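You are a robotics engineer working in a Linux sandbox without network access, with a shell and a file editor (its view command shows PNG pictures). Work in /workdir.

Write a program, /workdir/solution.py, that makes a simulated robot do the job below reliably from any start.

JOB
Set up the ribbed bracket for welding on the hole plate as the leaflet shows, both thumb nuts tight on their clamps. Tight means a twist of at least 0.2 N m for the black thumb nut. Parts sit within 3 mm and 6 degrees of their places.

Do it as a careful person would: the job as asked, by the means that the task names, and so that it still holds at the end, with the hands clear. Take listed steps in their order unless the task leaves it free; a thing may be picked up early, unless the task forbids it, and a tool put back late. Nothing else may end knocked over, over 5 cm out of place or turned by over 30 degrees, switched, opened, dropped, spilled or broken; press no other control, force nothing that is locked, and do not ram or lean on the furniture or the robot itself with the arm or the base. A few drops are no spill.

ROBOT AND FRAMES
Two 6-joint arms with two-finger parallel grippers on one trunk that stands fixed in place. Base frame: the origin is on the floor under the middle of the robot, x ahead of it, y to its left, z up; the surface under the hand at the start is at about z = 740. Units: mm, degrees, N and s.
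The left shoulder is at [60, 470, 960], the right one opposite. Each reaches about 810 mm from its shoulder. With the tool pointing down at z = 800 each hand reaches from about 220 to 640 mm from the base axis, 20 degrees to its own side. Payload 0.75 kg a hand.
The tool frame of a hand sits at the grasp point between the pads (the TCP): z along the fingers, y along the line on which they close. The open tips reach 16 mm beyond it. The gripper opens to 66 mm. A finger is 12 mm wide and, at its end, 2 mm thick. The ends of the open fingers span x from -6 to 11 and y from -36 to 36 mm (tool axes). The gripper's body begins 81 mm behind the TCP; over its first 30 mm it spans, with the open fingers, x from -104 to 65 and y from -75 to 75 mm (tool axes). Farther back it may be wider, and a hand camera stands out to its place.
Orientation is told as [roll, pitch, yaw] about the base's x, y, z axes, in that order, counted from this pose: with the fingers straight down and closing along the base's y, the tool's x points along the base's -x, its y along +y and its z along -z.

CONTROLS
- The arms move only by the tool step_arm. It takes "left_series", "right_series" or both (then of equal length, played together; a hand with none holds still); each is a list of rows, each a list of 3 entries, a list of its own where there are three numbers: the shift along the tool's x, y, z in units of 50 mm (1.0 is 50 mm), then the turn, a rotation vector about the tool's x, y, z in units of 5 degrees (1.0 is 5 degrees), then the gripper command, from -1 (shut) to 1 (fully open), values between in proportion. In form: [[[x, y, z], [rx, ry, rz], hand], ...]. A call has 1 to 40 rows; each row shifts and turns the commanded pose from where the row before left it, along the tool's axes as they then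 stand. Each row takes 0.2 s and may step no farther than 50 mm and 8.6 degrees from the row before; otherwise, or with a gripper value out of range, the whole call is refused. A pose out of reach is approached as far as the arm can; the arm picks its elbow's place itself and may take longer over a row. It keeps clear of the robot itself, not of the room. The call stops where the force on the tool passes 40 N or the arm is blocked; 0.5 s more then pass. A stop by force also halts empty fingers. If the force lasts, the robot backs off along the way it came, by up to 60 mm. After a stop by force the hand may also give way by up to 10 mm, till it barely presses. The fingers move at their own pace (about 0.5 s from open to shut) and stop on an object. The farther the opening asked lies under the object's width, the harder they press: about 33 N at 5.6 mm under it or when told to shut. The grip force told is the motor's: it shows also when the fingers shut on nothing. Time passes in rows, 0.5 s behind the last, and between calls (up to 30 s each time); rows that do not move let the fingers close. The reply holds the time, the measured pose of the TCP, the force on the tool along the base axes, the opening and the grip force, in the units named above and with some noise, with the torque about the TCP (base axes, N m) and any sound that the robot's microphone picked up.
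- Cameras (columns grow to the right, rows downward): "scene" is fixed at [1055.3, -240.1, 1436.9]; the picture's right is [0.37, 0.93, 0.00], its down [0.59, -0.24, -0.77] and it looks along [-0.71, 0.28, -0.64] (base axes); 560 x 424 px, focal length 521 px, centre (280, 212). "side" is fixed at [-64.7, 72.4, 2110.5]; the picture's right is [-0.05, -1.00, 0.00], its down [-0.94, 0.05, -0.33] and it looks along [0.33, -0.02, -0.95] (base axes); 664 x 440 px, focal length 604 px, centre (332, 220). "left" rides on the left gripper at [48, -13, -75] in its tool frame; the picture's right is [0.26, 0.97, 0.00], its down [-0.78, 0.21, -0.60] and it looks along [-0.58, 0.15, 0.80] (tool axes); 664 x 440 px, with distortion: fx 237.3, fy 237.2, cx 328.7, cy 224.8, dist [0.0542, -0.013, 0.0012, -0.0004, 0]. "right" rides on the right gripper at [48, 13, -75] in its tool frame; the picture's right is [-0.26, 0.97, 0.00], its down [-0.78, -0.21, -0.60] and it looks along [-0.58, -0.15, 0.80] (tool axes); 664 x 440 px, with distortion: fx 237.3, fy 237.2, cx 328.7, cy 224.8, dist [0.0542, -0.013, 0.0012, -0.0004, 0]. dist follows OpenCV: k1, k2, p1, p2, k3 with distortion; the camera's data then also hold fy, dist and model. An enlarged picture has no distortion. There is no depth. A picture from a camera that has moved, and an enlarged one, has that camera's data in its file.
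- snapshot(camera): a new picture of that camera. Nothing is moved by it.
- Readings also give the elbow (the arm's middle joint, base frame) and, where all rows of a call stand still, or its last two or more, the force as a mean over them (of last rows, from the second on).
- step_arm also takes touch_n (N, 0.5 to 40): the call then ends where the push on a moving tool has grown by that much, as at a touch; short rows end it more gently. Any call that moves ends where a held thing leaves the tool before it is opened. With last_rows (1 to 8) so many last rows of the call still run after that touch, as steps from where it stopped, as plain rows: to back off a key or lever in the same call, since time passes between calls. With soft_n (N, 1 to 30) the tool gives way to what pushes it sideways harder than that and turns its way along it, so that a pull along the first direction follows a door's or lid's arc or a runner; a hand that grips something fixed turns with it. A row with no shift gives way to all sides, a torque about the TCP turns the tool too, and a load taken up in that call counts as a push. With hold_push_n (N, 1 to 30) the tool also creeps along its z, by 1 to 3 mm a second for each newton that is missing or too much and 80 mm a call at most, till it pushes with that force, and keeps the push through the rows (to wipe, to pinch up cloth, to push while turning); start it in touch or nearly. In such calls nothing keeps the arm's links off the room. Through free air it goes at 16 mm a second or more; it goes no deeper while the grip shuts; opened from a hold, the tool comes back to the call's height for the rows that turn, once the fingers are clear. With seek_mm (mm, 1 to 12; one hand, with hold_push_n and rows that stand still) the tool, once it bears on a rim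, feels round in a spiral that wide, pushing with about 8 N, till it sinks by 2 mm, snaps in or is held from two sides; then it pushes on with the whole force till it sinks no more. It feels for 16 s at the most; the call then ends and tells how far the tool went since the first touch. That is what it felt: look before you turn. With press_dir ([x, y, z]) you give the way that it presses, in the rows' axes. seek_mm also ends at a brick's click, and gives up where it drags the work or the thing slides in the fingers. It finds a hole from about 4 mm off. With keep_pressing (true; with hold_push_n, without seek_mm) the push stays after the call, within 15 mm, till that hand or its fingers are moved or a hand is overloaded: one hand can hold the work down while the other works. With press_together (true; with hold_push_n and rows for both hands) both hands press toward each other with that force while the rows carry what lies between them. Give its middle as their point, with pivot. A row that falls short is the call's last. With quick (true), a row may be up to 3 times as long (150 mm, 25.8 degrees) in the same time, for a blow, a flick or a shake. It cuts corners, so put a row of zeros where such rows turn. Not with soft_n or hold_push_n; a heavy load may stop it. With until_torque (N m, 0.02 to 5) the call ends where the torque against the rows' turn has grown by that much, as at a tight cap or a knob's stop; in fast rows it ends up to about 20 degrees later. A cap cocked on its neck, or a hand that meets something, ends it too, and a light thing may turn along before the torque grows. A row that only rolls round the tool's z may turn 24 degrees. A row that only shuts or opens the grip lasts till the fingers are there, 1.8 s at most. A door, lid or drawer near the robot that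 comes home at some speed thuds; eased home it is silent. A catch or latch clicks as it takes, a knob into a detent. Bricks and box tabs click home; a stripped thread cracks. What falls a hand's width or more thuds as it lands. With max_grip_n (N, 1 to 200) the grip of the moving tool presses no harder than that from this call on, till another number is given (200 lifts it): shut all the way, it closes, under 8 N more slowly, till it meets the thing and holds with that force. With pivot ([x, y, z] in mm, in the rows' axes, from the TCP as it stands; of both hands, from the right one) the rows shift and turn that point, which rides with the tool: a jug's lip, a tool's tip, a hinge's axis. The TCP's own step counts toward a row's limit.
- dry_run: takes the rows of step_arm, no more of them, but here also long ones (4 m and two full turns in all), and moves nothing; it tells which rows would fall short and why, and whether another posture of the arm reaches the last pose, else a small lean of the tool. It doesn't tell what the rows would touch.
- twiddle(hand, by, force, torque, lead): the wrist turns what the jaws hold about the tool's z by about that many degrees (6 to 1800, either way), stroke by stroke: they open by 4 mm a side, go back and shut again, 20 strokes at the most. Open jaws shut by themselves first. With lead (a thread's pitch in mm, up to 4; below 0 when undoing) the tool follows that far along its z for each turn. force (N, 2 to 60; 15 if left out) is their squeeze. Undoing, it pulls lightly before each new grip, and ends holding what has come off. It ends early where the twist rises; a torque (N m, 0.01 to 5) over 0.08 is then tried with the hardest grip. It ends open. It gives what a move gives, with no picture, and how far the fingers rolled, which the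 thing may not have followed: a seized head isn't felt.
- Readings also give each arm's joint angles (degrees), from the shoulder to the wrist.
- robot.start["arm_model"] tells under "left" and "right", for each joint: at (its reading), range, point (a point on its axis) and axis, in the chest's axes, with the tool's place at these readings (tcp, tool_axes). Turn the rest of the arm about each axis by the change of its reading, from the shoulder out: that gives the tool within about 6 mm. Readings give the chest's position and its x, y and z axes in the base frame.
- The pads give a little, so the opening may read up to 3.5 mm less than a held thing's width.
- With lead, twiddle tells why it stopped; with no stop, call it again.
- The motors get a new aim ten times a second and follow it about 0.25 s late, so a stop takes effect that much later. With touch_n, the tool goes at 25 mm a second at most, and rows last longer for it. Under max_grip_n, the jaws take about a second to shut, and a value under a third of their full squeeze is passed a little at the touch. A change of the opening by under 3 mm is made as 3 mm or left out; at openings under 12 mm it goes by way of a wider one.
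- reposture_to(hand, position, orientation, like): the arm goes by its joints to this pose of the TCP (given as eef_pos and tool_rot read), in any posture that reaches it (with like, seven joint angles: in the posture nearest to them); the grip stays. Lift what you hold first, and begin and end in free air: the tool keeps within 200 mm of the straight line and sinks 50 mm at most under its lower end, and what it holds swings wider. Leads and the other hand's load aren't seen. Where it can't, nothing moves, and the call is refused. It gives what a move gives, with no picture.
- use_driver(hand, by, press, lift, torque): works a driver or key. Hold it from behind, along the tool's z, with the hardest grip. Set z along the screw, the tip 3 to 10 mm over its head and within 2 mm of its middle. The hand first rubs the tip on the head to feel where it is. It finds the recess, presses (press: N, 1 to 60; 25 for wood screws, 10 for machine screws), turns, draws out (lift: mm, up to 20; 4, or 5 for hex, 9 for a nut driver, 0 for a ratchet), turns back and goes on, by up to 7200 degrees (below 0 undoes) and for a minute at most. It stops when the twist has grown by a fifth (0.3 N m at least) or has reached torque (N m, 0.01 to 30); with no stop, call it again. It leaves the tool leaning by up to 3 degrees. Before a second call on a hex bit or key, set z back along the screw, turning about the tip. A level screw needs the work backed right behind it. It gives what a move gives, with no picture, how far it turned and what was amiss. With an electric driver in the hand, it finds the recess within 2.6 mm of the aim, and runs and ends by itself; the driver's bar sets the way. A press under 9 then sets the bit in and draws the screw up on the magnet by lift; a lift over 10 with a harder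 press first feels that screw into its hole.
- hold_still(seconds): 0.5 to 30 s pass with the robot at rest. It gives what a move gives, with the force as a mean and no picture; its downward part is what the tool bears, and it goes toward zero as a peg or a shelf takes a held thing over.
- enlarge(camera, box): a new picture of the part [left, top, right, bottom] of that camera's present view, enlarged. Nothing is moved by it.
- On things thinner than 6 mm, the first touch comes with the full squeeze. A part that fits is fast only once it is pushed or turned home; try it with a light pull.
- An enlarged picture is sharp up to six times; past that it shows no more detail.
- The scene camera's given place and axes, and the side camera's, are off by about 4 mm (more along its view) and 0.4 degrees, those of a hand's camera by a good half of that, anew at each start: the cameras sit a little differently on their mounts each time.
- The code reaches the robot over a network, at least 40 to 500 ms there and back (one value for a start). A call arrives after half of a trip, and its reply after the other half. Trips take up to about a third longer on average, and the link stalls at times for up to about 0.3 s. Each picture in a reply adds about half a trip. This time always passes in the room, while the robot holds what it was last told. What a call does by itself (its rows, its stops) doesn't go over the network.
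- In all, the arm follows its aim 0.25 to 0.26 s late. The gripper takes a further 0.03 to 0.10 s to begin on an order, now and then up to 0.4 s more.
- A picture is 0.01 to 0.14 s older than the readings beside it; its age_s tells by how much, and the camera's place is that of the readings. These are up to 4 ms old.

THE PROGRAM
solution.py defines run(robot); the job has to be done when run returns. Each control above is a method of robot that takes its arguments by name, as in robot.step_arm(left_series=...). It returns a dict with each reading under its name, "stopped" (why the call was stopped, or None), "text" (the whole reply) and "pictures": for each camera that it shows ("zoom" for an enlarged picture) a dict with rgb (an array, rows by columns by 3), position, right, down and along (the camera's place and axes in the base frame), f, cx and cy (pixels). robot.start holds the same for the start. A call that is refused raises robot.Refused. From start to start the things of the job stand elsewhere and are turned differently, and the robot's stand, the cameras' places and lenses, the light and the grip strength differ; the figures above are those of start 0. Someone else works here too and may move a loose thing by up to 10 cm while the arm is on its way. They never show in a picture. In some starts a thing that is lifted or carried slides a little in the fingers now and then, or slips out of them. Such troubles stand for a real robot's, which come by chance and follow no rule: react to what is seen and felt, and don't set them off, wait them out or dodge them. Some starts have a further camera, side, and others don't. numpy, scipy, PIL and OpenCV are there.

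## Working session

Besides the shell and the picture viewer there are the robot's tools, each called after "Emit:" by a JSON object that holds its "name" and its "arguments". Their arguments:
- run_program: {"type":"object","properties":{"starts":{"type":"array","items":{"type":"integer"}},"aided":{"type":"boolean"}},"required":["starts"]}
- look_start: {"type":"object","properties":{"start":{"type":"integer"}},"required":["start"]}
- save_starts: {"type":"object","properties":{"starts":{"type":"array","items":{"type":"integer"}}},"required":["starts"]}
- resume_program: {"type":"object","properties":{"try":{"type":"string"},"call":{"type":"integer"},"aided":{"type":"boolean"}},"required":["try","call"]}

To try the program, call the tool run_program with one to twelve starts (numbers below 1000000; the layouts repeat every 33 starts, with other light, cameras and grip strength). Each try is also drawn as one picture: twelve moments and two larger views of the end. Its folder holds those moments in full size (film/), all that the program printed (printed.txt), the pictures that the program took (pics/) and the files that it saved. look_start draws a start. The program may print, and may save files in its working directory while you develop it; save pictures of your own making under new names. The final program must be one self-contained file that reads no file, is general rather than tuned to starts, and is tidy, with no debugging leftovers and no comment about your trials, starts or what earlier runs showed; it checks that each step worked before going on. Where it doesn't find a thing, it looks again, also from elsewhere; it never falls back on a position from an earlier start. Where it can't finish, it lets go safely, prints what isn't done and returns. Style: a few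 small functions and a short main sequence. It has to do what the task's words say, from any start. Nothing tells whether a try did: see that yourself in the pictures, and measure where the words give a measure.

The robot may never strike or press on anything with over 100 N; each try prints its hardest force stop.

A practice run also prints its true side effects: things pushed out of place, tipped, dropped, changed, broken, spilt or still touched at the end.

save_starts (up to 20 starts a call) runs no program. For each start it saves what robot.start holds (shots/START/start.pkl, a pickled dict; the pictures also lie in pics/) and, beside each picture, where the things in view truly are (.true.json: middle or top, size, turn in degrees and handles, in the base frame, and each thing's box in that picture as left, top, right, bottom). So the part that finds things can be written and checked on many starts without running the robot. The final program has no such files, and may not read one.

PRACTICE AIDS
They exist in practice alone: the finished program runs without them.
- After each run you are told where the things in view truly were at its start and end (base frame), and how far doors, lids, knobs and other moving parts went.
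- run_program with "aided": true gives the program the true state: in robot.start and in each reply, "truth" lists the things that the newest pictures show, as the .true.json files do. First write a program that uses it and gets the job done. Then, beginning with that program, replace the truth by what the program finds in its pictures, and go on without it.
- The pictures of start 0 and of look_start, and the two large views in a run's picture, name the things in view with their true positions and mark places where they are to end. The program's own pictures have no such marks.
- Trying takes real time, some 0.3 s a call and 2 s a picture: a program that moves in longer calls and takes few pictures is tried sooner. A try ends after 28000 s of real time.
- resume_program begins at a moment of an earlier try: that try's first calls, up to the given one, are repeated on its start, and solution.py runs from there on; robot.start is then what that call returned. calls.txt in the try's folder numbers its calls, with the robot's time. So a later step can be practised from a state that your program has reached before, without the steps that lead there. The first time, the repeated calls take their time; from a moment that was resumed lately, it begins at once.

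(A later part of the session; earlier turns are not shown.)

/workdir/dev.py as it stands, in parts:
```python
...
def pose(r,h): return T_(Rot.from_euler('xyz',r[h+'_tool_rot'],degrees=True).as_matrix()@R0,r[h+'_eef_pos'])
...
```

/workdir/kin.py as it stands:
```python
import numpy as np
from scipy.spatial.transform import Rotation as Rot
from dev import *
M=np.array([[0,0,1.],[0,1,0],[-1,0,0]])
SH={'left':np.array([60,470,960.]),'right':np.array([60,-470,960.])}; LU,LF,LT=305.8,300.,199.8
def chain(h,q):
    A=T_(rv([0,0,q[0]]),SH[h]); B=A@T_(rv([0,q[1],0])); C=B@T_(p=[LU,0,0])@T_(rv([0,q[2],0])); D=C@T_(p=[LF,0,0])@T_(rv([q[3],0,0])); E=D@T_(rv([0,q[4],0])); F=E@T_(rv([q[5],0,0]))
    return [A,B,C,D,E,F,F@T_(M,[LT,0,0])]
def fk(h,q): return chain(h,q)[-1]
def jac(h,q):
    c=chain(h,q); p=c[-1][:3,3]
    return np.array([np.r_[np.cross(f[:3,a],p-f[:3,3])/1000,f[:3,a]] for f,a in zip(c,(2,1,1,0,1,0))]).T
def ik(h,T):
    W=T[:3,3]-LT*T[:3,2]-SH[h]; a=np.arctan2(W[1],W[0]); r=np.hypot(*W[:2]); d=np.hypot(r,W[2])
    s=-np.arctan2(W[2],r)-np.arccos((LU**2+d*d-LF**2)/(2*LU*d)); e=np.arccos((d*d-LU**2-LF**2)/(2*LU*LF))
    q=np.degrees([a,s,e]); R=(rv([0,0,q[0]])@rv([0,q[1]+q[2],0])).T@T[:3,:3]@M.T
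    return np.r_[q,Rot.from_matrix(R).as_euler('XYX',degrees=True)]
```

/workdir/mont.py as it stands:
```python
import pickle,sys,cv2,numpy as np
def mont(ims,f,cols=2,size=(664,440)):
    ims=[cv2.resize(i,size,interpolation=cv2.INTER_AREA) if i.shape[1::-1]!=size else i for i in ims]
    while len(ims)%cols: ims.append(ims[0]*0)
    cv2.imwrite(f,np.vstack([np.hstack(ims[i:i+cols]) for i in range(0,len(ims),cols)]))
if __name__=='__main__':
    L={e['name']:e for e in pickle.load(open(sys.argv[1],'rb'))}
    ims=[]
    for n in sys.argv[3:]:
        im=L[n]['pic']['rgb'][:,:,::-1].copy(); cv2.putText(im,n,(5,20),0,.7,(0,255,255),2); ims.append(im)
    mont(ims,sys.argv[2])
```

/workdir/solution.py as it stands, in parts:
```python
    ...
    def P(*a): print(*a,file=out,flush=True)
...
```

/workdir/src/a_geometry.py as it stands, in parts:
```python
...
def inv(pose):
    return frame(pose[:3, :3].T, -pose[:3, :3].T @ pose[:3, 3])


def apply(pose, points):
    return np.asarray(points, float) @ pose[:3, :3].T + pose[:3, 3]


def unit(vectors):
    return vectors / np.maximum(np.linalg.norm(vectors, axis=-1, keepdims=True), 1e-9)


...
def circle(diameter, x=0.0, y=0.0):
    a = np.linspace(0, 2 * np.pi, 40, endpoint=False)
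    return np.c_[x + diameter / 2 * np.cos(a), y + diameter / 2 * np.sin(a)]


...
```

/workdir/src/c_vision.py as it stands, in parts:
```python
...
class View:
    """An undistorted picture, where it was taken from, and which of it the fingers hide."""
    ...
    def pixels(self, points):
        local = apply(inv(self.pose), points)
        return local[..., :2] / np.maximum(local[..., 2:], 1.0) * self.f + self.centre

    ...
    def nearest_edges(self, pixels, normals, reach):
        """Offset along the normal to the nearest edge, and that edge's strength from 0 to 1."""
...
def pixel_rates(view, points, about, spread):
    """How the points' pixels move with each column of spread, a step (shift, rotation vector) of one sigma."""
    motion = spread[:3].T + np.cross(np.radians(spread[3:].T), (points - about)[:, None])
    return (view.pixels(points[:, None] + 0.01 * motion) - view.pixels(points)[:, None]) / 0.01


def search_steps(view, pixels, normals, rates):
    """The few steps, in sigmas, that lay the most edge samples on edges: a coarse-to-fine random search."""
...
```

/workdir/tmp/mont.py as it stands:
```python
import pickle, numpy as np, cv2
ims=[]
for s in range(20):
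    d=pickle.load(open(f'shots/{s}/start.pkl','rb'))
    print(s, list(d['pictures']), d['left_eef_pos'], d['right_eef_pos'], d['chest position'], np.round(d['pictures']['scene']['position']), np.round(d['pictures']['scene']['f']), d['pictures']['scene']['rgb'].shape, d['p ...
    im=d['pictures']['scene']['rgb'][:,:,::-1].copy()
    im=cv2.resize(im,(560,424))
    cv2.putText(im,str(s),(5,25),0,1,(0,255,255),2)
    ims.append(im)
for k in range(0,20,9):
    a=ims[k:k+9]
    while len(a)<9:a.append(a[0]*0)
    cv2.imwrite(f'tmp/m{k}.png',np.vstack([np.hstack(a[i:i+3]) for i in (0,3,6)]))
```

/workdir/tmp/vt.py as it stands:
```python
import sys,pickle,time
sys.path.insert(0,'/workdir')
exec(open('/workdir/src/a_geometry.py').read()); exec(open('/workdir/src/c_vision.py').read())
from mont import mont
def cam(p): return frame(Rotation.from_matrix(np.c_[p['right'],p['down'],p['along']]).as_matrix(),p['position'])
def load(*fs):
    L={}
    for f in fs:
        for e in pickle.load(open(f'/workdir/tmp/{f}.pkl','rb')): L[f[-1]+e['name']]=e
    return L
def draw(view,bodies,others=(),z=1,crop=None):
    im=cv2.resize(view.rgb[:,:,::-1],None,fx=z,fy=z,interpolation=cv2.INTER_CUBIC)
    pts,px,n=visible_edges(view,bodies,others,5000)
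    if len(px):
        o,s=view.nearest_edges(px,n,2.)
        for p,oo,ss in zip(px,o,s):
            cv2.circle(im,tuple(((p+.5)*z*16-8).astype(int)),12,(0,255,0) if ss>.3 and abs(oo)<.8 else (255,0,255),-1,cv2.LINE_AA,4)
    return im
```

View /workdir/tmp/a.png

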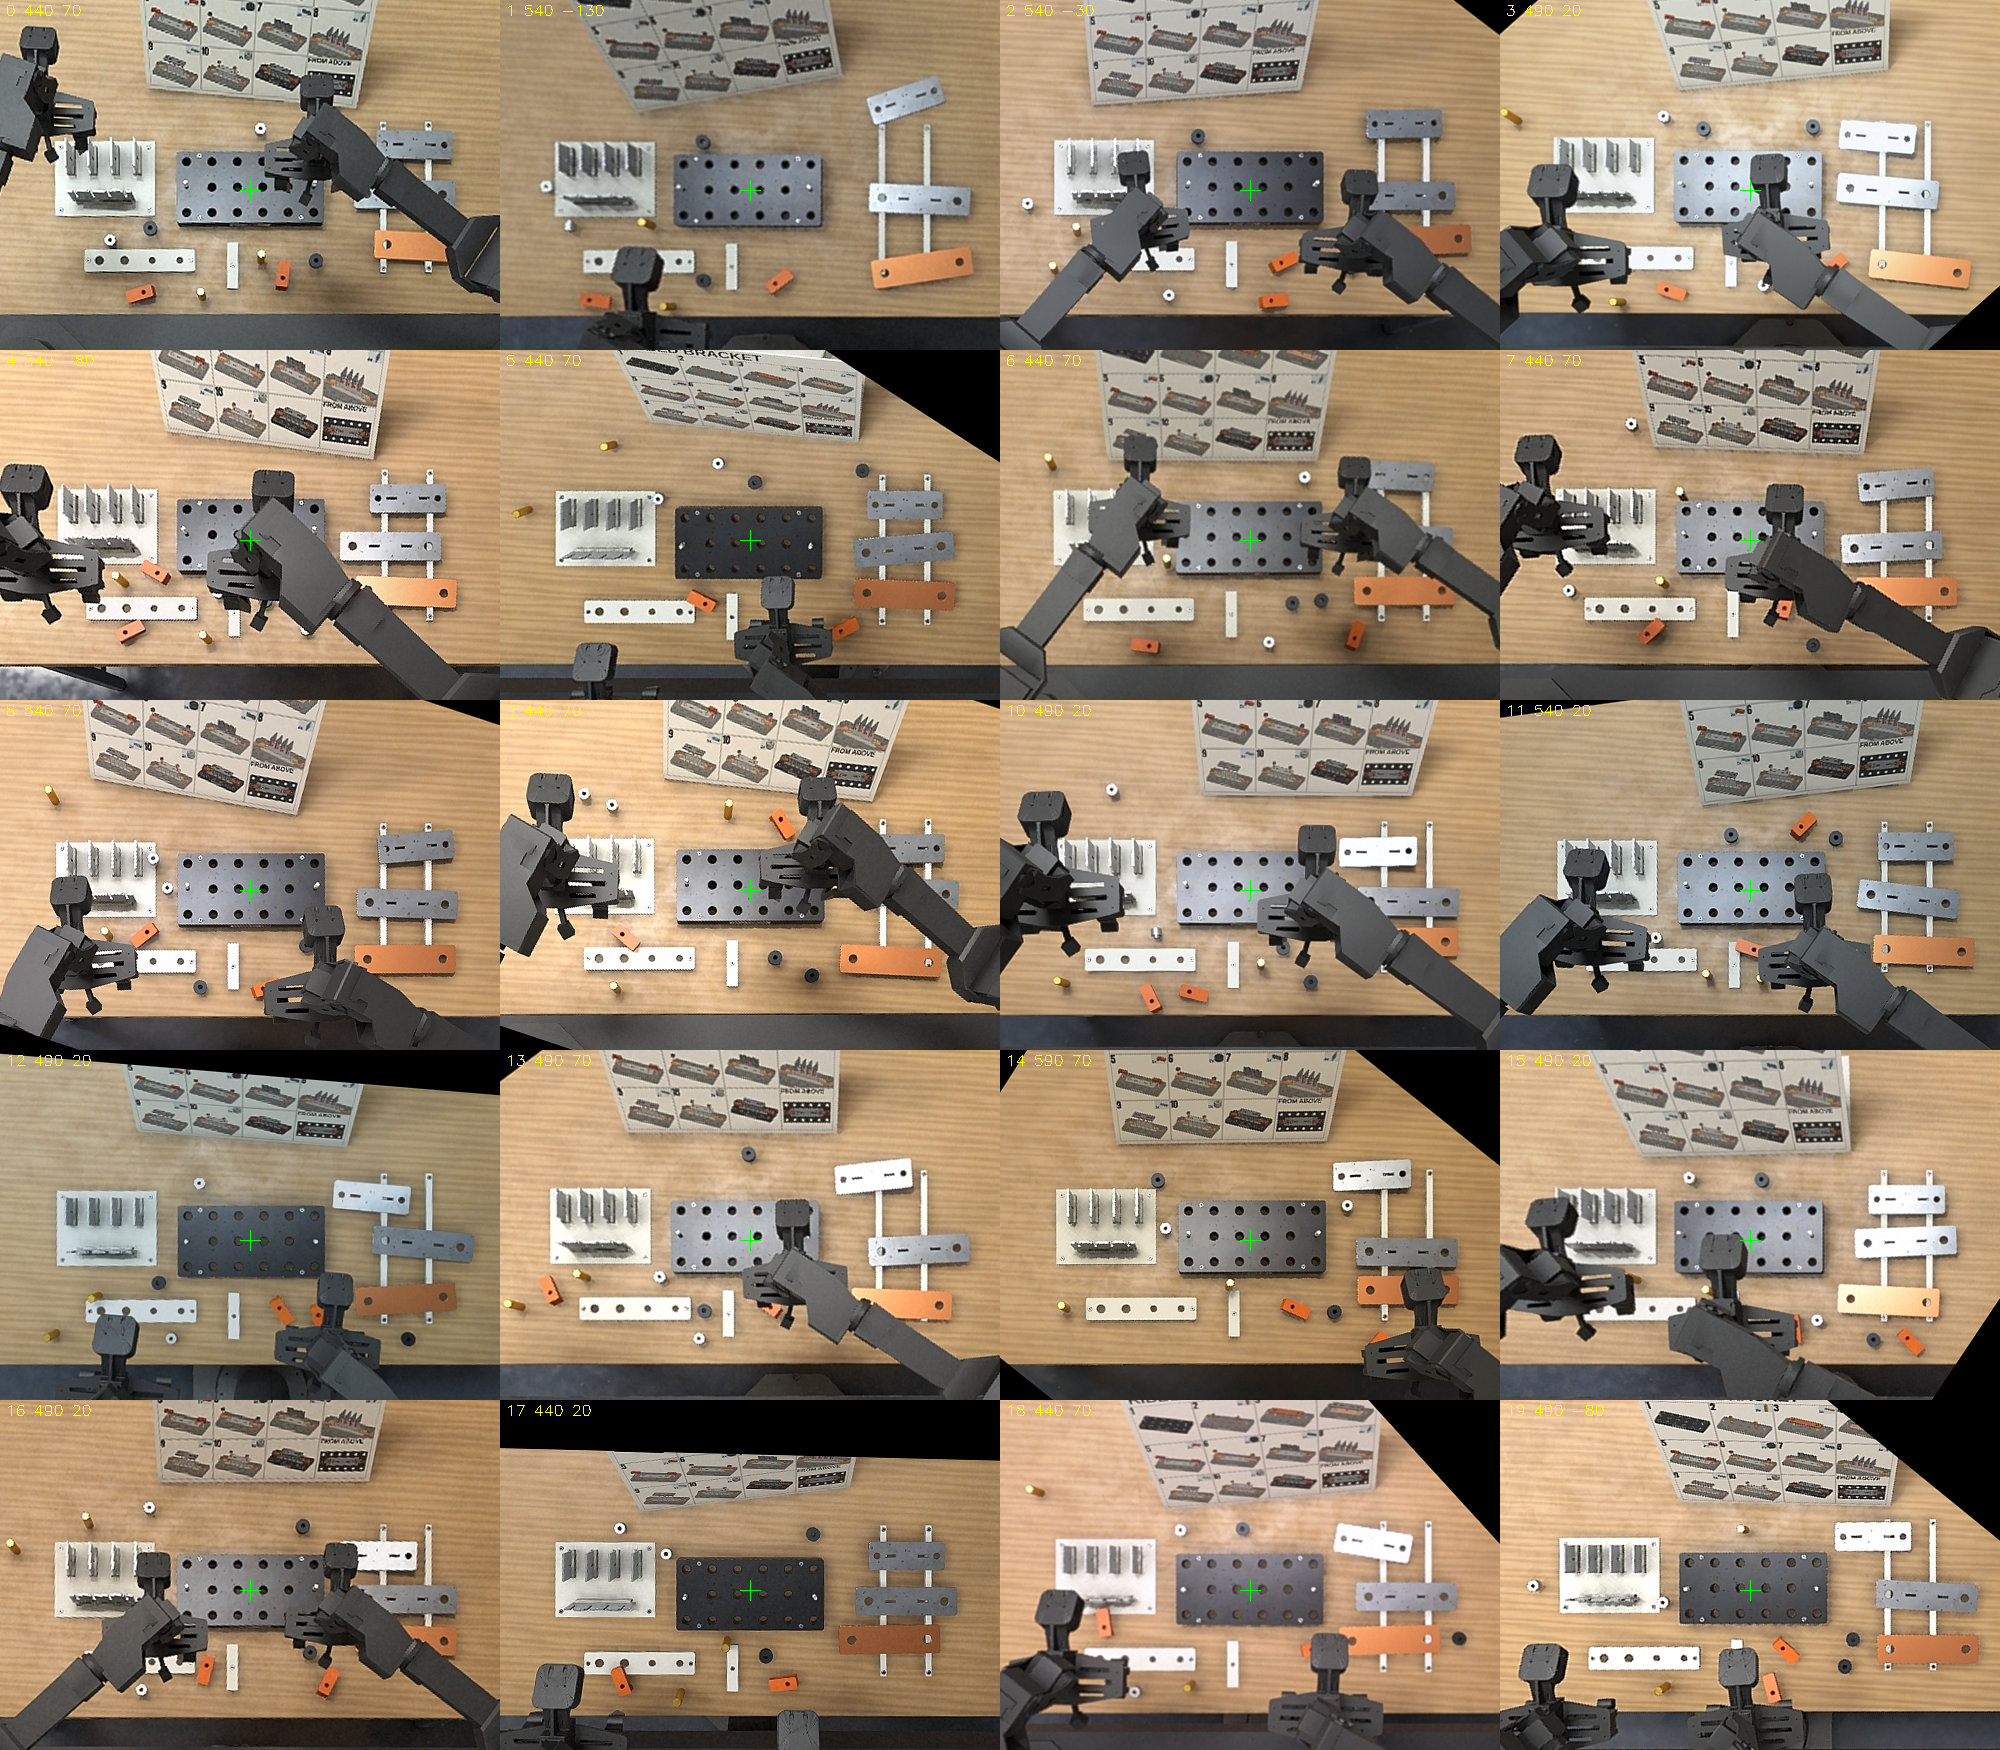

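```bash
cd /workdir; python -c "
import pickle
for f in ('geo1','geo2','geo3','id_1055'):
    d=pickle.load(open(f'tmp/{f}.pkl','rb')); print(f,[e['name']+':'+e['cam'][0] for e in d])
"; cat tmp/id1.py tmp/id2.py tmp/id3.py
```

```text
geo1 ['fing1:l', 'fing0:l', 'fing-0.5:l', 'fing-1:l', 'fingraw:l', 'tipz:l', 'hp1:l', 'hp1z:l', 'stud:l', 'studz:l', 'web:l', 'rib:l', 'boss:l', 'nut:l', 'clamp:l', 'pin:l', 'cu:r', 'foot:r', 'top:r']
geo2 ['scenehp:s', 'scenehpl:s', 'scenefoot:s', 'scenetop:s', 'scenecu:s', 'scenerack:s', 'sidehp:s', 'sidehpl:s', 'sidefoot:s', 'sidetop:s', 'sidecu:s', 'siderack:s', 'clampz:s', 'smallz:s', 'gA:s', 'gAz:s', 'gAc:s', 'gAcz:s', 'gB:s', 'gBz:s', 'webpre:l', 'webpre2:l', 'webheld:l', 'webB:s', 'ribheld:l', 'ribB:s']
geo3 ['s1:s', 's2:s', 'boss:l', 'clamp:l', 'webheld:l', 'webB:s', 'ribheld:l', 'ribB:s']
import sys; sys.path.insert(0,'/workdir')
from kin import *
np.set_printoptions(suppress=True,linewidth=200,precision=2)
for f in ('1055','778','1039'):
    rec,log,st=pickle.load(open(f'tmp/id_{f}.pkl','rb'))
    print('==',f)
    for j in range(6):
        o=[];tq=[]
        for e in rec:
            if e['tag'].startswith(f'j{j}'):
                h=e['h']; qc=ik(h,e['cmd']); q=ik(h,pose(e['r'],h)); tau=jac(h,q).T@np.r_[e['r'][h+'_contact_force'],e['r'][h+'_torque']]
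                o.append((q-qc)[j]); tq.append(tau[j])
        print(j,'err',np.array(o)); 
        if f=='1055': print('   tau',np.array(tq))
    if f=='1055':
      for e in rec:
        if e['tag'][0]=='r' and int(e['tag'][1:])<6:
            h=e['h']; qc=ik(h,e['cmd']); q=ik(h,pose(e['r'],h)); tau=jac(h,q).T@np.r_[e['r'][h+'_contact_force'],e['r'][h+'_torque']]
            print(h[0],q.round(1),np.array(e['r'][h+'_joint angles']),q-qc,tau)
exec(open('/workdir/tmp/g1.py').read().split("if __name__")[0])
import kin
np.set_printoptions(suppress=True,linewidth=200,precision=2)
HP=hp(16.3,1.05,r=5,oc=0,sh=28.6,sc=1.1); F=shift(440,70,765)@turn(0,0,90)
out={}
for fn in ('1055','778','1039'):
    rec,log,st=pickle.load(open(f'tmp/id_{fn}.pkl','rb')); res=[]
    for e in rec:
        if e['pic'] is None: continue
        p=log[e['pic']]['pic']; h=e['h']; T=kin.pose(e['r'],h)
        fg=[apply(T,[(x,s*y,z) for x,y,z in[(7,33,17),(7,36,17),(-7,33,17),(33,33,-50),(33,56,-50),(-30,33,-60),(20,56,-30)]]) for s in(-1,1)]
        v=View(p,cam(p),fg); pose=F; c=T[:3,3]
        for s in ([7,7,6,2.5,2.5,3],[2,2,2,.7,.7,.7]):
            f=fit(v,[(HP,pose)],c,np.diag(s)); pose=f.motion@pose
        if f.score<.5:
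            pose=F
            for s in ([10,10,8,3.5,3.5,4],[5,5,4,2,2,2],[2,2,2,.7,.7,.7]):
                f=fit(v,[(HP,pose)],c,np.diag(s)); pose=f.motion@pose
        res.append(dict(e,C=cam(p),Ct=F@inv(pose)@cam(p),score=f.score,sig=np.sqrt((f.spread**2).sum(1))))
    out[fn]=res
    print(fn,np.array([r['score'] for r in res]))
pickle.dump(out,open('tmp/idres.pkl','wb'))
for r in out['1055']:
    h=r['h']; Mo=inv(frame(np.eye(3),[48,-13 if h=='left' else 13,-75]))
    Tr=kin.pose(r['r'],h); rel=inv(r['C'])@Tr
    print(h[0],r['tag'],gap(Tr,r['Ct']@rel),kin.ik(h,r['Ct']@rel)-kin.ik(h,Tr),r['sig'][[0,3]])
exec(open('/workdir/tmp/vt.py').read())
import kin
np.set_printoptions(suppress=True,linewidth=200,precision=2)
out=pickle.load(open('tmp/idres.pkl','rb'))
def grav(h,q):
    c=kin.chain(h,q); T=c[-1]
    masses=[(c[1]@shift(200,0,0),.8),(c[2]@shift(170,0,0),.7),(c[5]@shift(80,0,0),.8)]
    tau=[]
    for j,(f,a) in enumerate(zip(c,(2,1,1,0,1,0))):
        ms=masses if j<2 else masses[1:] if j<3 else masses[2:]
        tau.append(sum(np.cross(m[:3,3]-f[:3,3],[0,0,-9.81*w/1000])@f[:3,a] for m,w in ms))
    return np.array(tau)
for mode in ('off','off+flex'):
  for fn,res in out.items():
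    for h in('left','right'):
        rs=[r for r in res if r['h']==h and r['tag'][0]=='r']
        def resid(x):
            o=[]
            for r in rs:
                Tr=kin.pose(r['r'],h); q=kin.ik(h,Tr); rel=inv(Tr)@r['C']
                dq=x[:6].copy()
                if mode!='off': dq[1:5]+=x[12:16]*grav(h,q)[1:5]
                C=kin.fk(h,q+dq)@rel@frame(rot(x[9:12]),x[6:9])
                o.append(gap(C@inv(rel),r['Ct']@inv(rel))/([.3]*3+[.1]*3))
            return np.r_[np.ravel(o),x/np.r_[[3]*6,[2.5]*3,[.3]*3,[.5]*4]]
        s=least_squares(resid,np.zeros(16)); e=s.fun[:-16].reshape(-1,6)*([.3]*3+[.1]*3)
        print(mode,fn,h[0],s.x[:6],s.x[6:9],s.x[9:12],s.x[12:],'rms',e.std(0))Traceback (most recent call last):
  File "<string>", line 4, in <module>
    d=pickle.load(open(f'tmp/{f}.pkl','rb')); print(f,[e['name']+':'+e['cam'][0] for e in d])
                                                       ~^^^^^^^^
TypeError: list indices must be integers or slices, not str
```

```bash
cd /workdir; cat > tmp/g4.py <<'E'
exec(open('/workdir/tmp/vt.py').read())
import kin
L=load('geo1','geo2','geo3')
off=np.array([-0.8,0.5,-0.5,2.9,0.35,1.1])
ims=[]
for n in ('2gA','2gB','2gAz','2gBz'):
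    e=L[n]; p=e['pic']; T=kin.pose(e['r'],'left'); T=kin.fk('left',kin.ik('left',T)+off); v=View(p,cam(p))
    eye=apply(inv(T),p['position']); ax=np.argmax(abs(eye[:2])); print(n,eye.round(),p['f'])
    res=.4 if n[-1]!='z' else .2
    a=np.arange(-330,330)*res; z=np.arange(-400,40)*res*1.0+ (10 if n[-1]=='z' else 10)
    A,Z=np.meshgrid(a,z); P=np.zeros(A.shape+(3,)); P[...,1-ax]=A; P[...,2]=Z
    im=cv2.remap(v.rgb[:,:,::-1].copy(),v.pixels(apply(T,P)).astype('f4'),None,cv2.INTER_CUBIC)
    im=(255*(im/255.)**.55).astype('u1')
    for g in range(-160,160,20):
        c=int((g-a[0])/res); r=int((g-z[0])/res); cv2.line(im,(c,0),(c,440),(0,200,0)); cv2.line(im,(0,r),(660,r),(0,200,0)); cv2.putText(im,str(g),(c,10),0,.35,(0,0,255)); cv2.putText(im,str(g),(0,r),0,.35,(0,0,255))
    ims.append(im)
mont(ims,'tmp/a.png',2,(660,440))
E
python tmp/g4.py
```

```text
2gA [-922.   65.  -24.] 1144.2
2gB [ 65. 918. -20.] 1144.2
2gAz [-922.   65.  -24.] 2604.2
2gBz [ 65. 918. -20.] 2604.2
```

View /workdir/tmp/a.png

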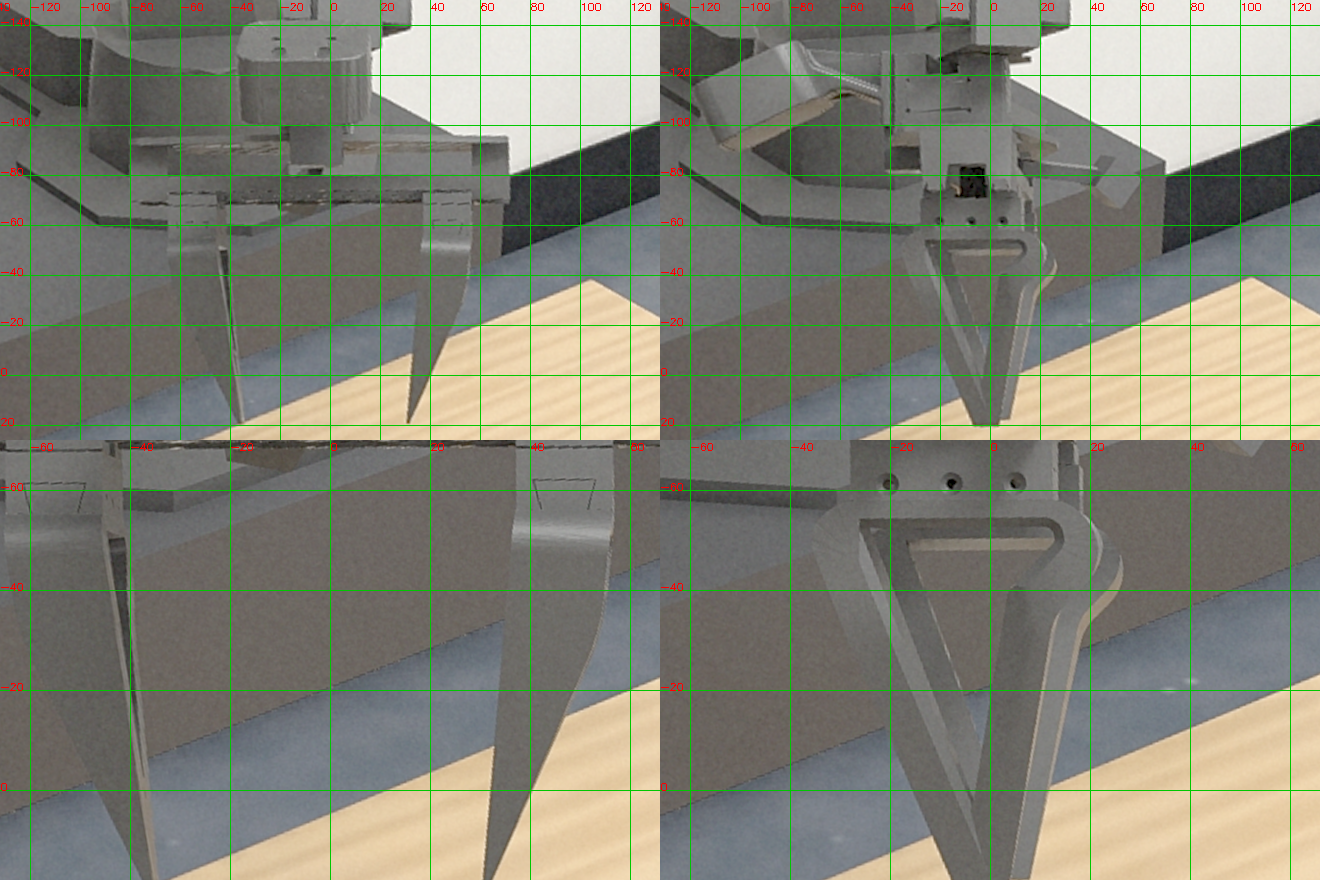

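```bash
cd /workdir; cat > tmp/g5.py <<'E'
exec(open('/workdir/tmp/vt.py').read())
import kin
ims=[]
for fn in ('1055','778'):
    rec,log,st=pickle.load(open(f'tmp/id_{fn}.pkl','rb'))
    for e in log:
        if e['name'].startswith('f'):
            h=e['cam']; print(fn,e['name'],h,e['r'][h+'_gripper_width'],e['pic']['f'],e['pic']['rgb'].shape)
            if (fn=='1055')==(h=='left'): ims.append(e['pic']['rgb'][:,:,::-1].copy())
mont(ims,'tmp/a.png',3)
E
python tmp/g5.py
```

```text
1055 fleft1 left 65.9 245.8 (441, 664, 3)
1055 fleft0.3 left 42.9 245.8 (441, 664, 3)
1055 fleft-0.4 left 19.9 245.8 (441, 664, 3)
1055 fleft-1 left 0.0 245.8 (441, 664, 3)
1055 fright1 right 65.9 245.8 (441, 664, 3)
1055 fright0.3 right 42.9 245.8 (441, 664, 3)
1055 fright-0.4 right 19.9 245.8 (441, 664, 3)
1055 fright-1 right 0.0 245.8 (441, 664, 3)
778 fleft1 left 66.0 245.8 (441, 664, 3)
778 fleft0.3 left 43.0 245.8 (441, 664, 3)
778 fleft-0.4 left 20.0 245.8 (441, 664, 3)
778 fleft-1 left 0.0 245.8 (441, 664, 3)
778 fright1 right 66.0 245.8 (441, 664, 3)
778 fright0.3 right 43.0 245.8 (441, 664, 3)
778 fright-0.4 right 20.0 245.8 (441, 664, 3)
778 fright-1 right 0.0 245.8 (441, 664, 3)
```

View /workdir/tmp/a.png

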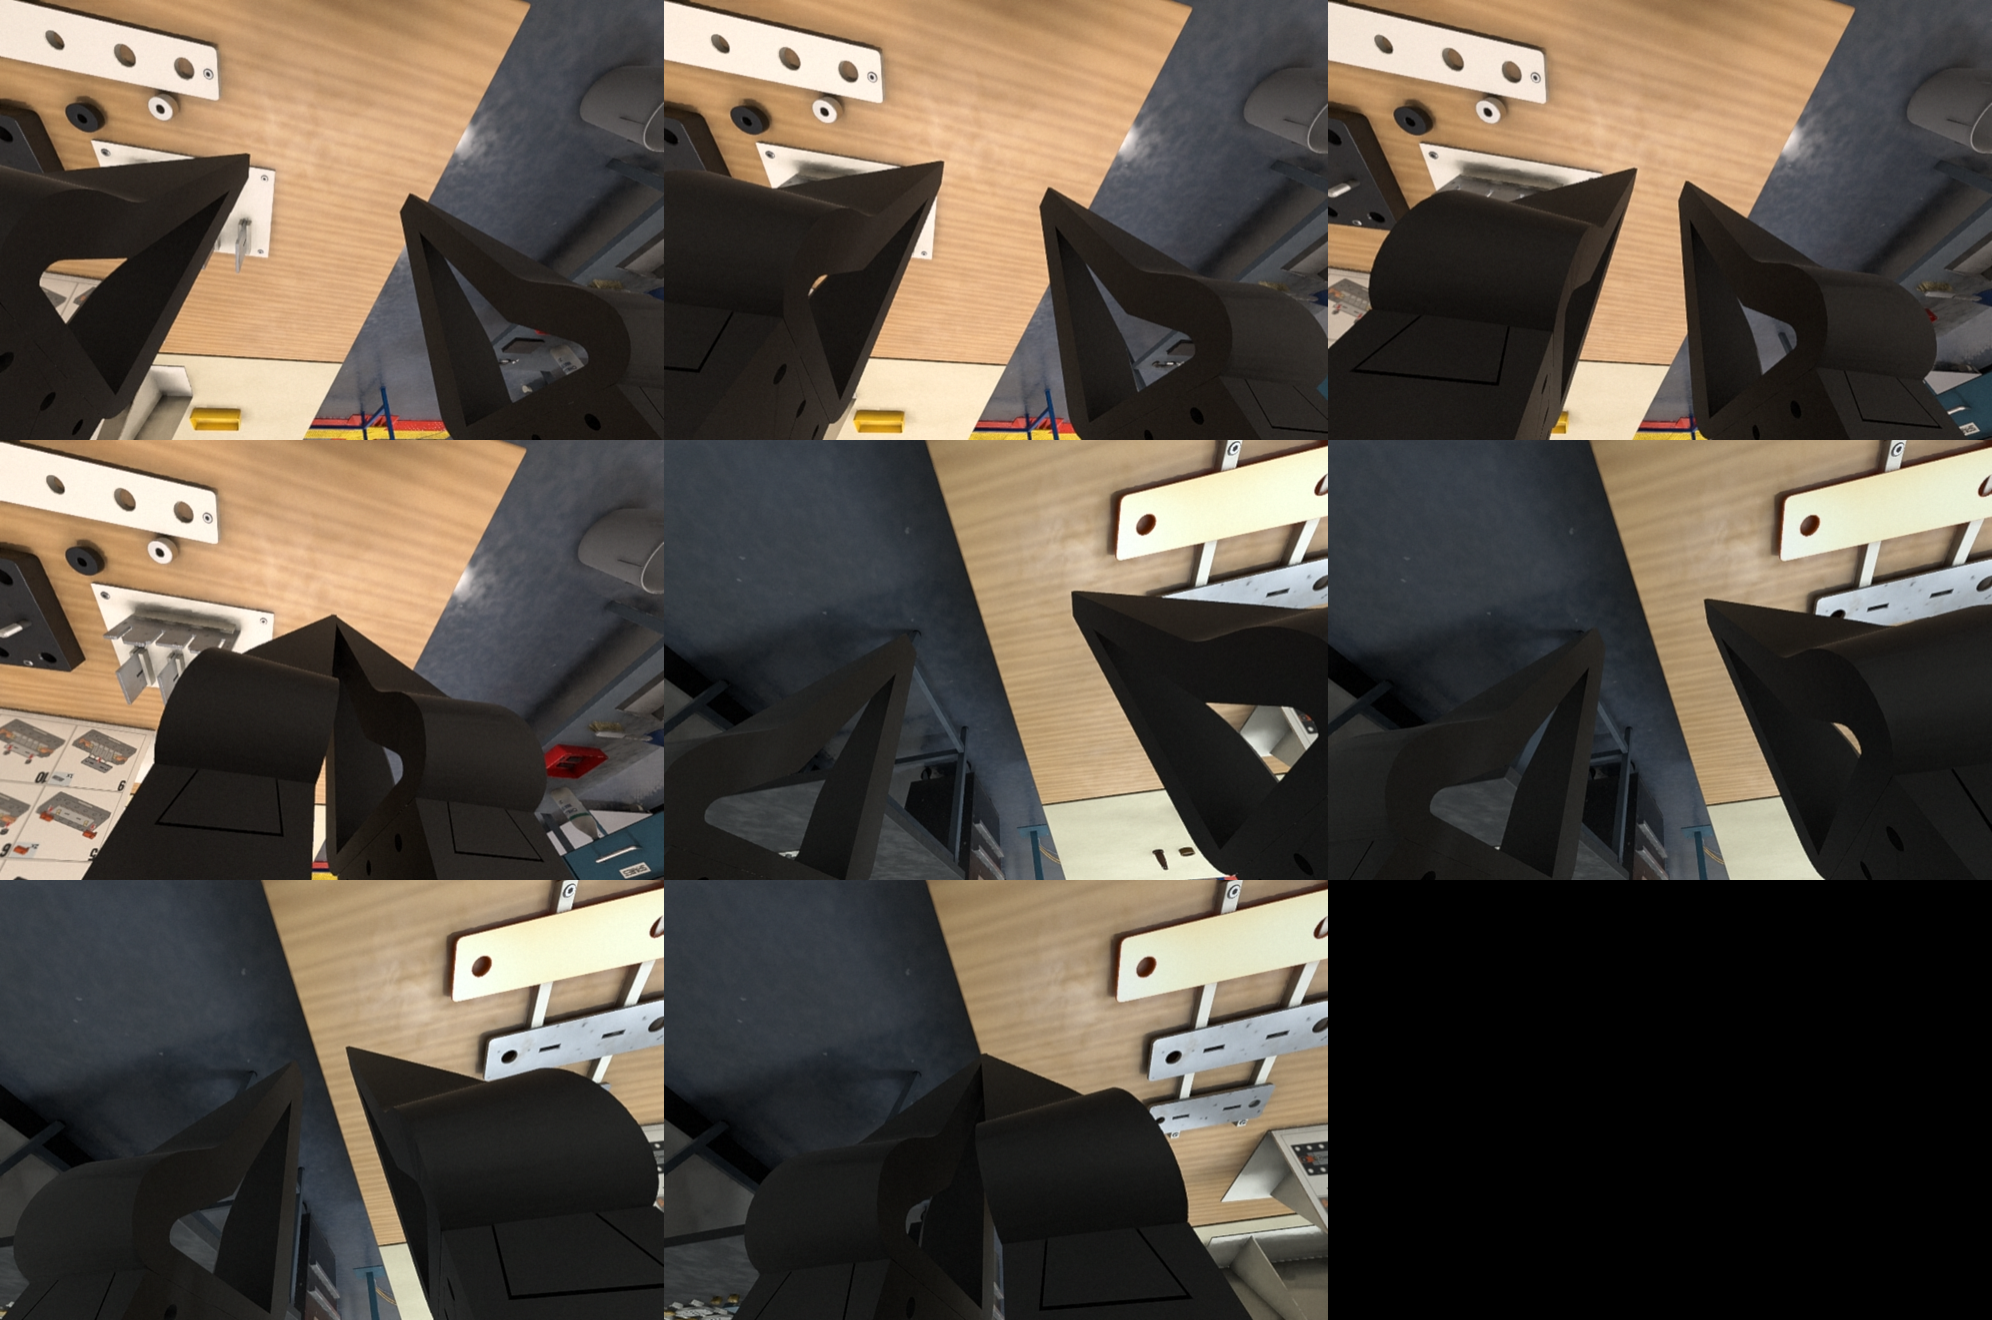

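```bash
cd /workdir; python -c "
import pickle
d=pickle.load(open('shots/3/start.pkl','rb')); p=d['pictures']['left']; print({k:v for k,v in p.items() if k!='rgb'}); print(d.keys())"
cat > tmp/g6.py <<'E'
exec(open('/workdir/tmp/vt.py').read())
import kin
np.set_printoptions(suppress=True,linewidth=200,precision=2)
data=[]
def undist(p):
    K=np.array([[p['f'],0,p['cx']-.5],[0,p['fy'],p['cy']-.5],[0,0,1]]); K2=K.copy(); K2[1,1]=p['f']
    return dict(p,rgb=cv2.undistort(p['rgb'],K,np.array(p['dist'],float),None,K2))
cams={}
for fn in ('1055','778','1039'):
    rec,log,st=pickle.load(open(f'tmp/id_{fn}.pkl','rb'))
    for e in log:
        if e['name'].startswith('f') and e['r'][e['cam']+'_gripper_width']>10:
            h=e['cam']; data.append((cams.setdefault((fn,h),len(cams)),e['r'][h+'_gripper_width'],View(e['pic'],inv(kin.pose(e['r'],h))@cam(e['pic']))))
    del rec,log
for s in [*range(20),*range(33,53)]:
    d=pickle.load(open(f'shots/{s}/start.pkl','rb'))
    for h in('left','right'):
        p=undist(d['pictures'][h]); data.append((cams.setdefault((s,h),len(cams)),d[h+'_gripper_width'],View(p,inv(kin.pose(d,h))@cam(p))))
print(data[0][2].pose,data[-1][2].pose)
def lines(g,w):
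    xf,xb,t0,xb2,yb2,xf2,yf2,y0=g; P=[];D=[]
    for s in(-1,1):
        for a,b,n in(((xf,y0,16),(xb,y0,16),8),((xb,y0,16),(xb2,yb2,-40),22),((xf,t0,16),(xf2,yf2,-15),18)):
            a,b=(np.array([p[0],s*(p[1]+w/2),p[2]]) for p in(a,b)); u=np.linspace(.08,.92,n)[:,None]; P.append(a+(b-a)*u); D.append(np.tile(unit(b-a),(n,1)))
    return np.vstack(P),np.vstack(D)
g=np.array([6,-5,1,-28,4.5,13,14.5,0.]); c=np.zeros((len(cams),3))
def proj(v,P,cc): return v.pixels(P-cc)
def normals(v,P,D,cc): return unit(proj(v,P+D,cc)-proj(v,P,cc))[:,::-1]*[1,-1]
# coarse
for k,w,v in data:
    if w<60: continue
    P,D=lines(g,w); px=proj(v,P,0); n=normals(v,P,D,0)
    st=search_steps(v,px,n,pixel_rates(v,P,np.zeros(3),np.diag([2,2,2,0,0,0.])[:,:3]))
    c[k]=-2*st[0]; v.maps={}
for it,reach in enumerate((5,4,3,3,2,2,2)):
    H=np.zeros((8+3*len(cams),)*2); b=np.zeros(len(H)); sc=[]
    for k,w,v in data:
        P,D=lines(g,w); px=proj(v,P,c[k]); n=normals(v,P,D,c[k]); o,s=v.nearest_edges(px,n,float(reach)); W=s/(1+(o/(.35*reach))**2)**2; sc.append(np.mean(s*np.exp(-o**2)))
        J=np.array([((proj(v,lines(g+.01*e,w)[0],c[k])-px)*n).sum(1)*100 for e in np.eye(8)]+[((proj(v,P,c[k]+.01*e)-px)*n).sum(1)*100 for e in np.eye(3)])
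        ix=np.r_[0:8,8+3*k:11+3*k]; H[np.ix_(ix,ix)]+=(J*W)@J.T; b[ix]+=(J*W)@o
    pr=np.r_[[.05]*7,100,[.25]*c.size]; x=np.linalg.solve(H+np.diag(pr),b-pr*np.r_[[0]*7,g[7],c.ravel()]); g+=x[:8]; c+=x[8:].reshape(-1,3)
    print(g,np.mean(sc),c.mean(0),c.std(0))
print(c[:6]); print(np.array(sc))
E
python tmp/g6.py; python tmp/id3.py | head -6
```

```text
{'position': array([ 256.8,  170.8, 1159.8]), 'right': array([-0.2548,  0.9669,  0.0134]), 'down': array([0.7813, 0.1977, 0.5921]), 'along': array([ 0.5698,  0.1613, -0.8058]), 'f': 237.3, 'cx': 328.7, 'cy': 224.8, 'fy': 237.2, 'dist': array([ 0.0542, -0.013 ,  0.0012, -0.0004,  0.    ]), 'model': 'radial', 'age_s': 0.056}
dict_keys(['stopped', 'text', 't', 'left_eef_pos', 'left_tool_rot', 'left_contact_force', 'left_torque', 'left_gripper_width', 'left_finger_force', 'left_joint angles', 'left_elbow', 'right_eef_pos', 'right_tool_rot', 'right_contact_force', 'right_torque', 'right_gripper_width', 'right_finger_force', 'right_joint angles', 'right_elbow', 'chest position', 'chest axes', 'pictures', 'arm_model'])
[[  0.26  -0.78  -0.58  47.89]
 [  0.97   0.2    0.15 -13.65]
 [ -0.    -0.6    0.8  -74.86]
 [  0.     0.     0.     1.  ]] [[ -0.26  -0.78  -0.58  47.83]
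 [  0.97  -0.21  -0.15  12.26]
 [ -0.    -0.6    0.8  -74.36]
 [  0.     0.     0.     1.  ]]
[  8.9   -2.17   1.56 -25.8    5.29  15.36  15.22   0.07] 0.3660605956590319 [-0.02 -0.42  2.1 ] [1.8  1.68 1.87]
[  8.73  -2.34   1.94 -26.23   5.83  15.09  15.53   0.09] 0.4631231049963676 [ 0.   -0.41  1.73] [1.82 1.63 1.83]
[  8.58  -2.65   2.18 -25.95   6.02  14.95  15.63   0.11] 0.504517719939119 [ 0.   -0.4   1.47] [1.85 1.61 1.8 ]
[  8.5   -2.89   2.31 -25.35   6.06  14.87  15.72   0.09] 0.5292546441856575 [-0.   -0.4   1.33] [1.87 1.59 1.81]
[  8.4   -3.23   2.42 -24.66   5.98  14.77  15.79   0.15] 0.5587078205273079 [-0.  -0.4  1.1] [1.89 1.58 1.81]
[  8.34  -3.35   2.46 -24.19   5.9   14.72  15.81   0.16] 0.5759147222273051 [-0.   -0.4   0.98] [1.9  1.57 1.83]
[  8.32  -3.33   2.47 -23.9    5.86  14.7   15.8    0.16] 0.5859147452369153 [-0.   -0.4   0.91] [1.91 1.57 1.84]
[[ 1.07  0.14  0.24]
 [ 2.24  0.96  0.91]
 [-2.25  2.28 -0.63]
 [ 0.92 -0.2  -1.04]
 [ 0.33 -0.51  0.43]
 [-0.61 -1.07  0.86]]
[0.46 0.6  0.71 0.66 0.69 0.72 0.48 0.56 0.72 0.31 0.48 0.19 0.5  0.56 0.63 0.51 0.62 0.39 0.47 0.75 0.64 0.54 0.58 0.77 0.6  0.61 0.58 0.75 0.5  0.5  0.56 0.53 0.61 0.66 0.53 0.51 0.63 0.59 0.73
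 0.55 0.48 0.6  0.5  0.63 0.48 0.7  0.74 0.72 0.69 0.74 0.54 0.63 0.57 0.58 0.63 0.49 0.56 0.38 0.49 0.66 0.55 0.59 0.45 0.76 0.6  0.48 0.67 0.63 0.51 0.67 0.55 0.77 0.49 0.48 0.52 0.75 0.7  0.68
 0.5  0.55 0.65 0.51 0.58 0.48 0.55 0.75 0.54 0.72 0.47 0.59 0.51 0.66 0.65 0.59 0.74 0.57 0.66 0.53]
off 1055 l [-0.81  0.51 -0.46  2.88  0.34  1.12] [-0.32 -0.37 -1.26] [-0.11  0.09  0.14] [0. 0. 0. 0.] rms [0.47 0.23 0.29 0.12 0.17 0.08]
off 1055 r [ 0.29 -0.19  0.03 -0.9   0.06  0.88] [ 0.72 -1.9  -3.42] [ 0.07 -0.16 -0.15] [0. 0. 0. 0.] rms [0.62 0.59 0.46 0.2  0.23 0.08]
off 778 l [-0.8   0.64 -0.58  2.92  0.37  1.14] [1.   2.55 0.42] [-0.08  0.01  0.08] [0. 0. 0. 0.] rms [0.47 0.18 0.41 0.12 0.24 0.09]
off 778 r [ 0.26 -0.08 -0.06 -0.86  0.03  0.96] [ 1.   -1.68  3.56] [-0.01  0.04  0.04] [0. 0. 0. 0.] rms [0.24 0.25 0.21 0.1  0.12 0.03]
off 1039 l [-0.81  0.54 -0.49  2.89  0.31  0.95] [-0.93 -0.46 -0.77] [0.12 0.14 0.17] [0. 0. 0. 0.] rms [0.44 0.21 0.39 0.13 0.17 0.09]
off 1039 r [ 0.31 -0.13 -0.04 -0.95  0.11  1.02] [-0.02 -0.88  1.45] [-0.24 -0.12 -0.1 ] [0. 0. 0. 0.] rms [0.4  0.37 0.36 0.15 0.18 0.05]
```

```bash
cd /workdir; sed -i 's/^g=np.array(\[6,-5,1,-28,4.5,13,14.5,0.\])/g=np.array([8,-3.8,2.5,-23.5,5.6,14.3,15.8,0.1])/; s/enumerate((5,4,3,3,2,2,2))/enumerate((3,3,3,2,2,2,2,2,2,2,2,2))/' tmp/g6.py
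cat >> tmp/g6.py <<'E'
ims=[]
for k,w,v in [data[i] for i in (0,2,9,30,37,41)]:
    im=cv2.resize(v.rgb[110:330,170:502,::-1],None,fx=2,fy=2,interpolation=cv2.INTER_CUBIC); im=(255*(im/255.)**.6).astype('u1')
    for p in proj(v,lines(g,w)[0],c[k]): cv2.circle(im,tuple((((p-[170,110])+.5)*32-8).astype(int)),14,(0,255,0),-1,cv2.LINE_AA,4)
    ims.append(im)
mont(ims,'tmp/a.png',3)
E
python tmp/g6.py | tail -18
```

```text
[  7.87  -1.62   3.04 -21.92   5.6   14.27  16.27  -0.  ] 0.8461713715564769 [-0.   -0.36  0.01] [2.23 1.53 2.57]
[  7.85  -1.6    3.07 -21.89   5.59  14.25  16.31  -0.01] 0.8475439551029325 [ 0.   -0.36 -0.02] [2.23 1.53 2.57]
[  7.84  -1.59   3.07 -21.88   5.59  14.23  16.35  -0.01] 0.847846580138481 [ 0.   -0.36 -0.04] [2.23 1.53 2.57]
[  7.84  -1.58   3.08 -21.88   5.59  14.21  16.37  -0.02] 0.8483397884802588 [ 0.   -0.36 -0.05] [2.23 1.53 2.57]
[  7.83  -1.58   3.07 -21.88   5.59  14.2   16.39  -0.02] 0.8480506154476178 [ 0.   -0.36 -0.05] [2.23 1.53 2.57]
[  7.83  -1.58   3.08 -21.89   5.6   14.2   16.38  -0.02] 0.8482709388649007 [ 0.   -0.36 -0.06] [2.23 1.53 2.57]
[  7.83  -1.58   3.09 -21.89   5.6   14.2   16.38  -0.02] 0.8479610149436679 [ 0.   -0.36 -0.06] [2.23 1.53 2.57]
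[  7.83  -1.58   3.09 -21.89   5.6   14.2   16.37  -0.01] 0.8474652290678748 [ 0.   -0.36 -0.06] [2.23 1.53 2.57]
[  7.83  -1.58   3.1  -21.89   5.6   14.21  16.37  -0.02] 0.8475726805019477 [ 0.   -0.36 -0.06] [2.23 1.53 2.57]
[[ 0.39  0.09  1.34]
 [ 2.82  1.01 -1.59]
 [-2.73  2.27 -0.11]
 [-0.98  0.36  2.71]
 [-0.19 -0.48  1.04]
 [-0.77 -0.8   0.46]]
[0.65 0.83 0.89 0.67 0.73 0.7  0.87 0.91 0.89 0.85 0.83 0.7  0.92 0.9  0.84 0.83 0.84 0.66 0.86 0.93 0.93 0.94 0.8  0.91 0.9  0.85 0.88 0.91 0.89 0.91 0.78 0.87 0.86 0.84 0.91 0.89 0.88 0.79 0.93
 0.73 0.88 0.87 0.86 0.86 0.9  0.88 0.73 0.92 0.86 0.85 0.79 0.89 0.88 0.93 0.81 0.9  0.77 0.68 0.89 0.86 0.83 0.83 0.8  0.89 0.85 0.89 0.83 0.9  0.73 0.92 0.76 0.91 0.87 0.88 0.7  0.88 0.91 0.85
 0.89 0.69 0.89 0.81 0.83 0.89 0.79 0.92 0.89 0.91 0.9  0.84 0.91 0.9  0.77 0.81 0.92 0.84 0.8  0.9 ]
```

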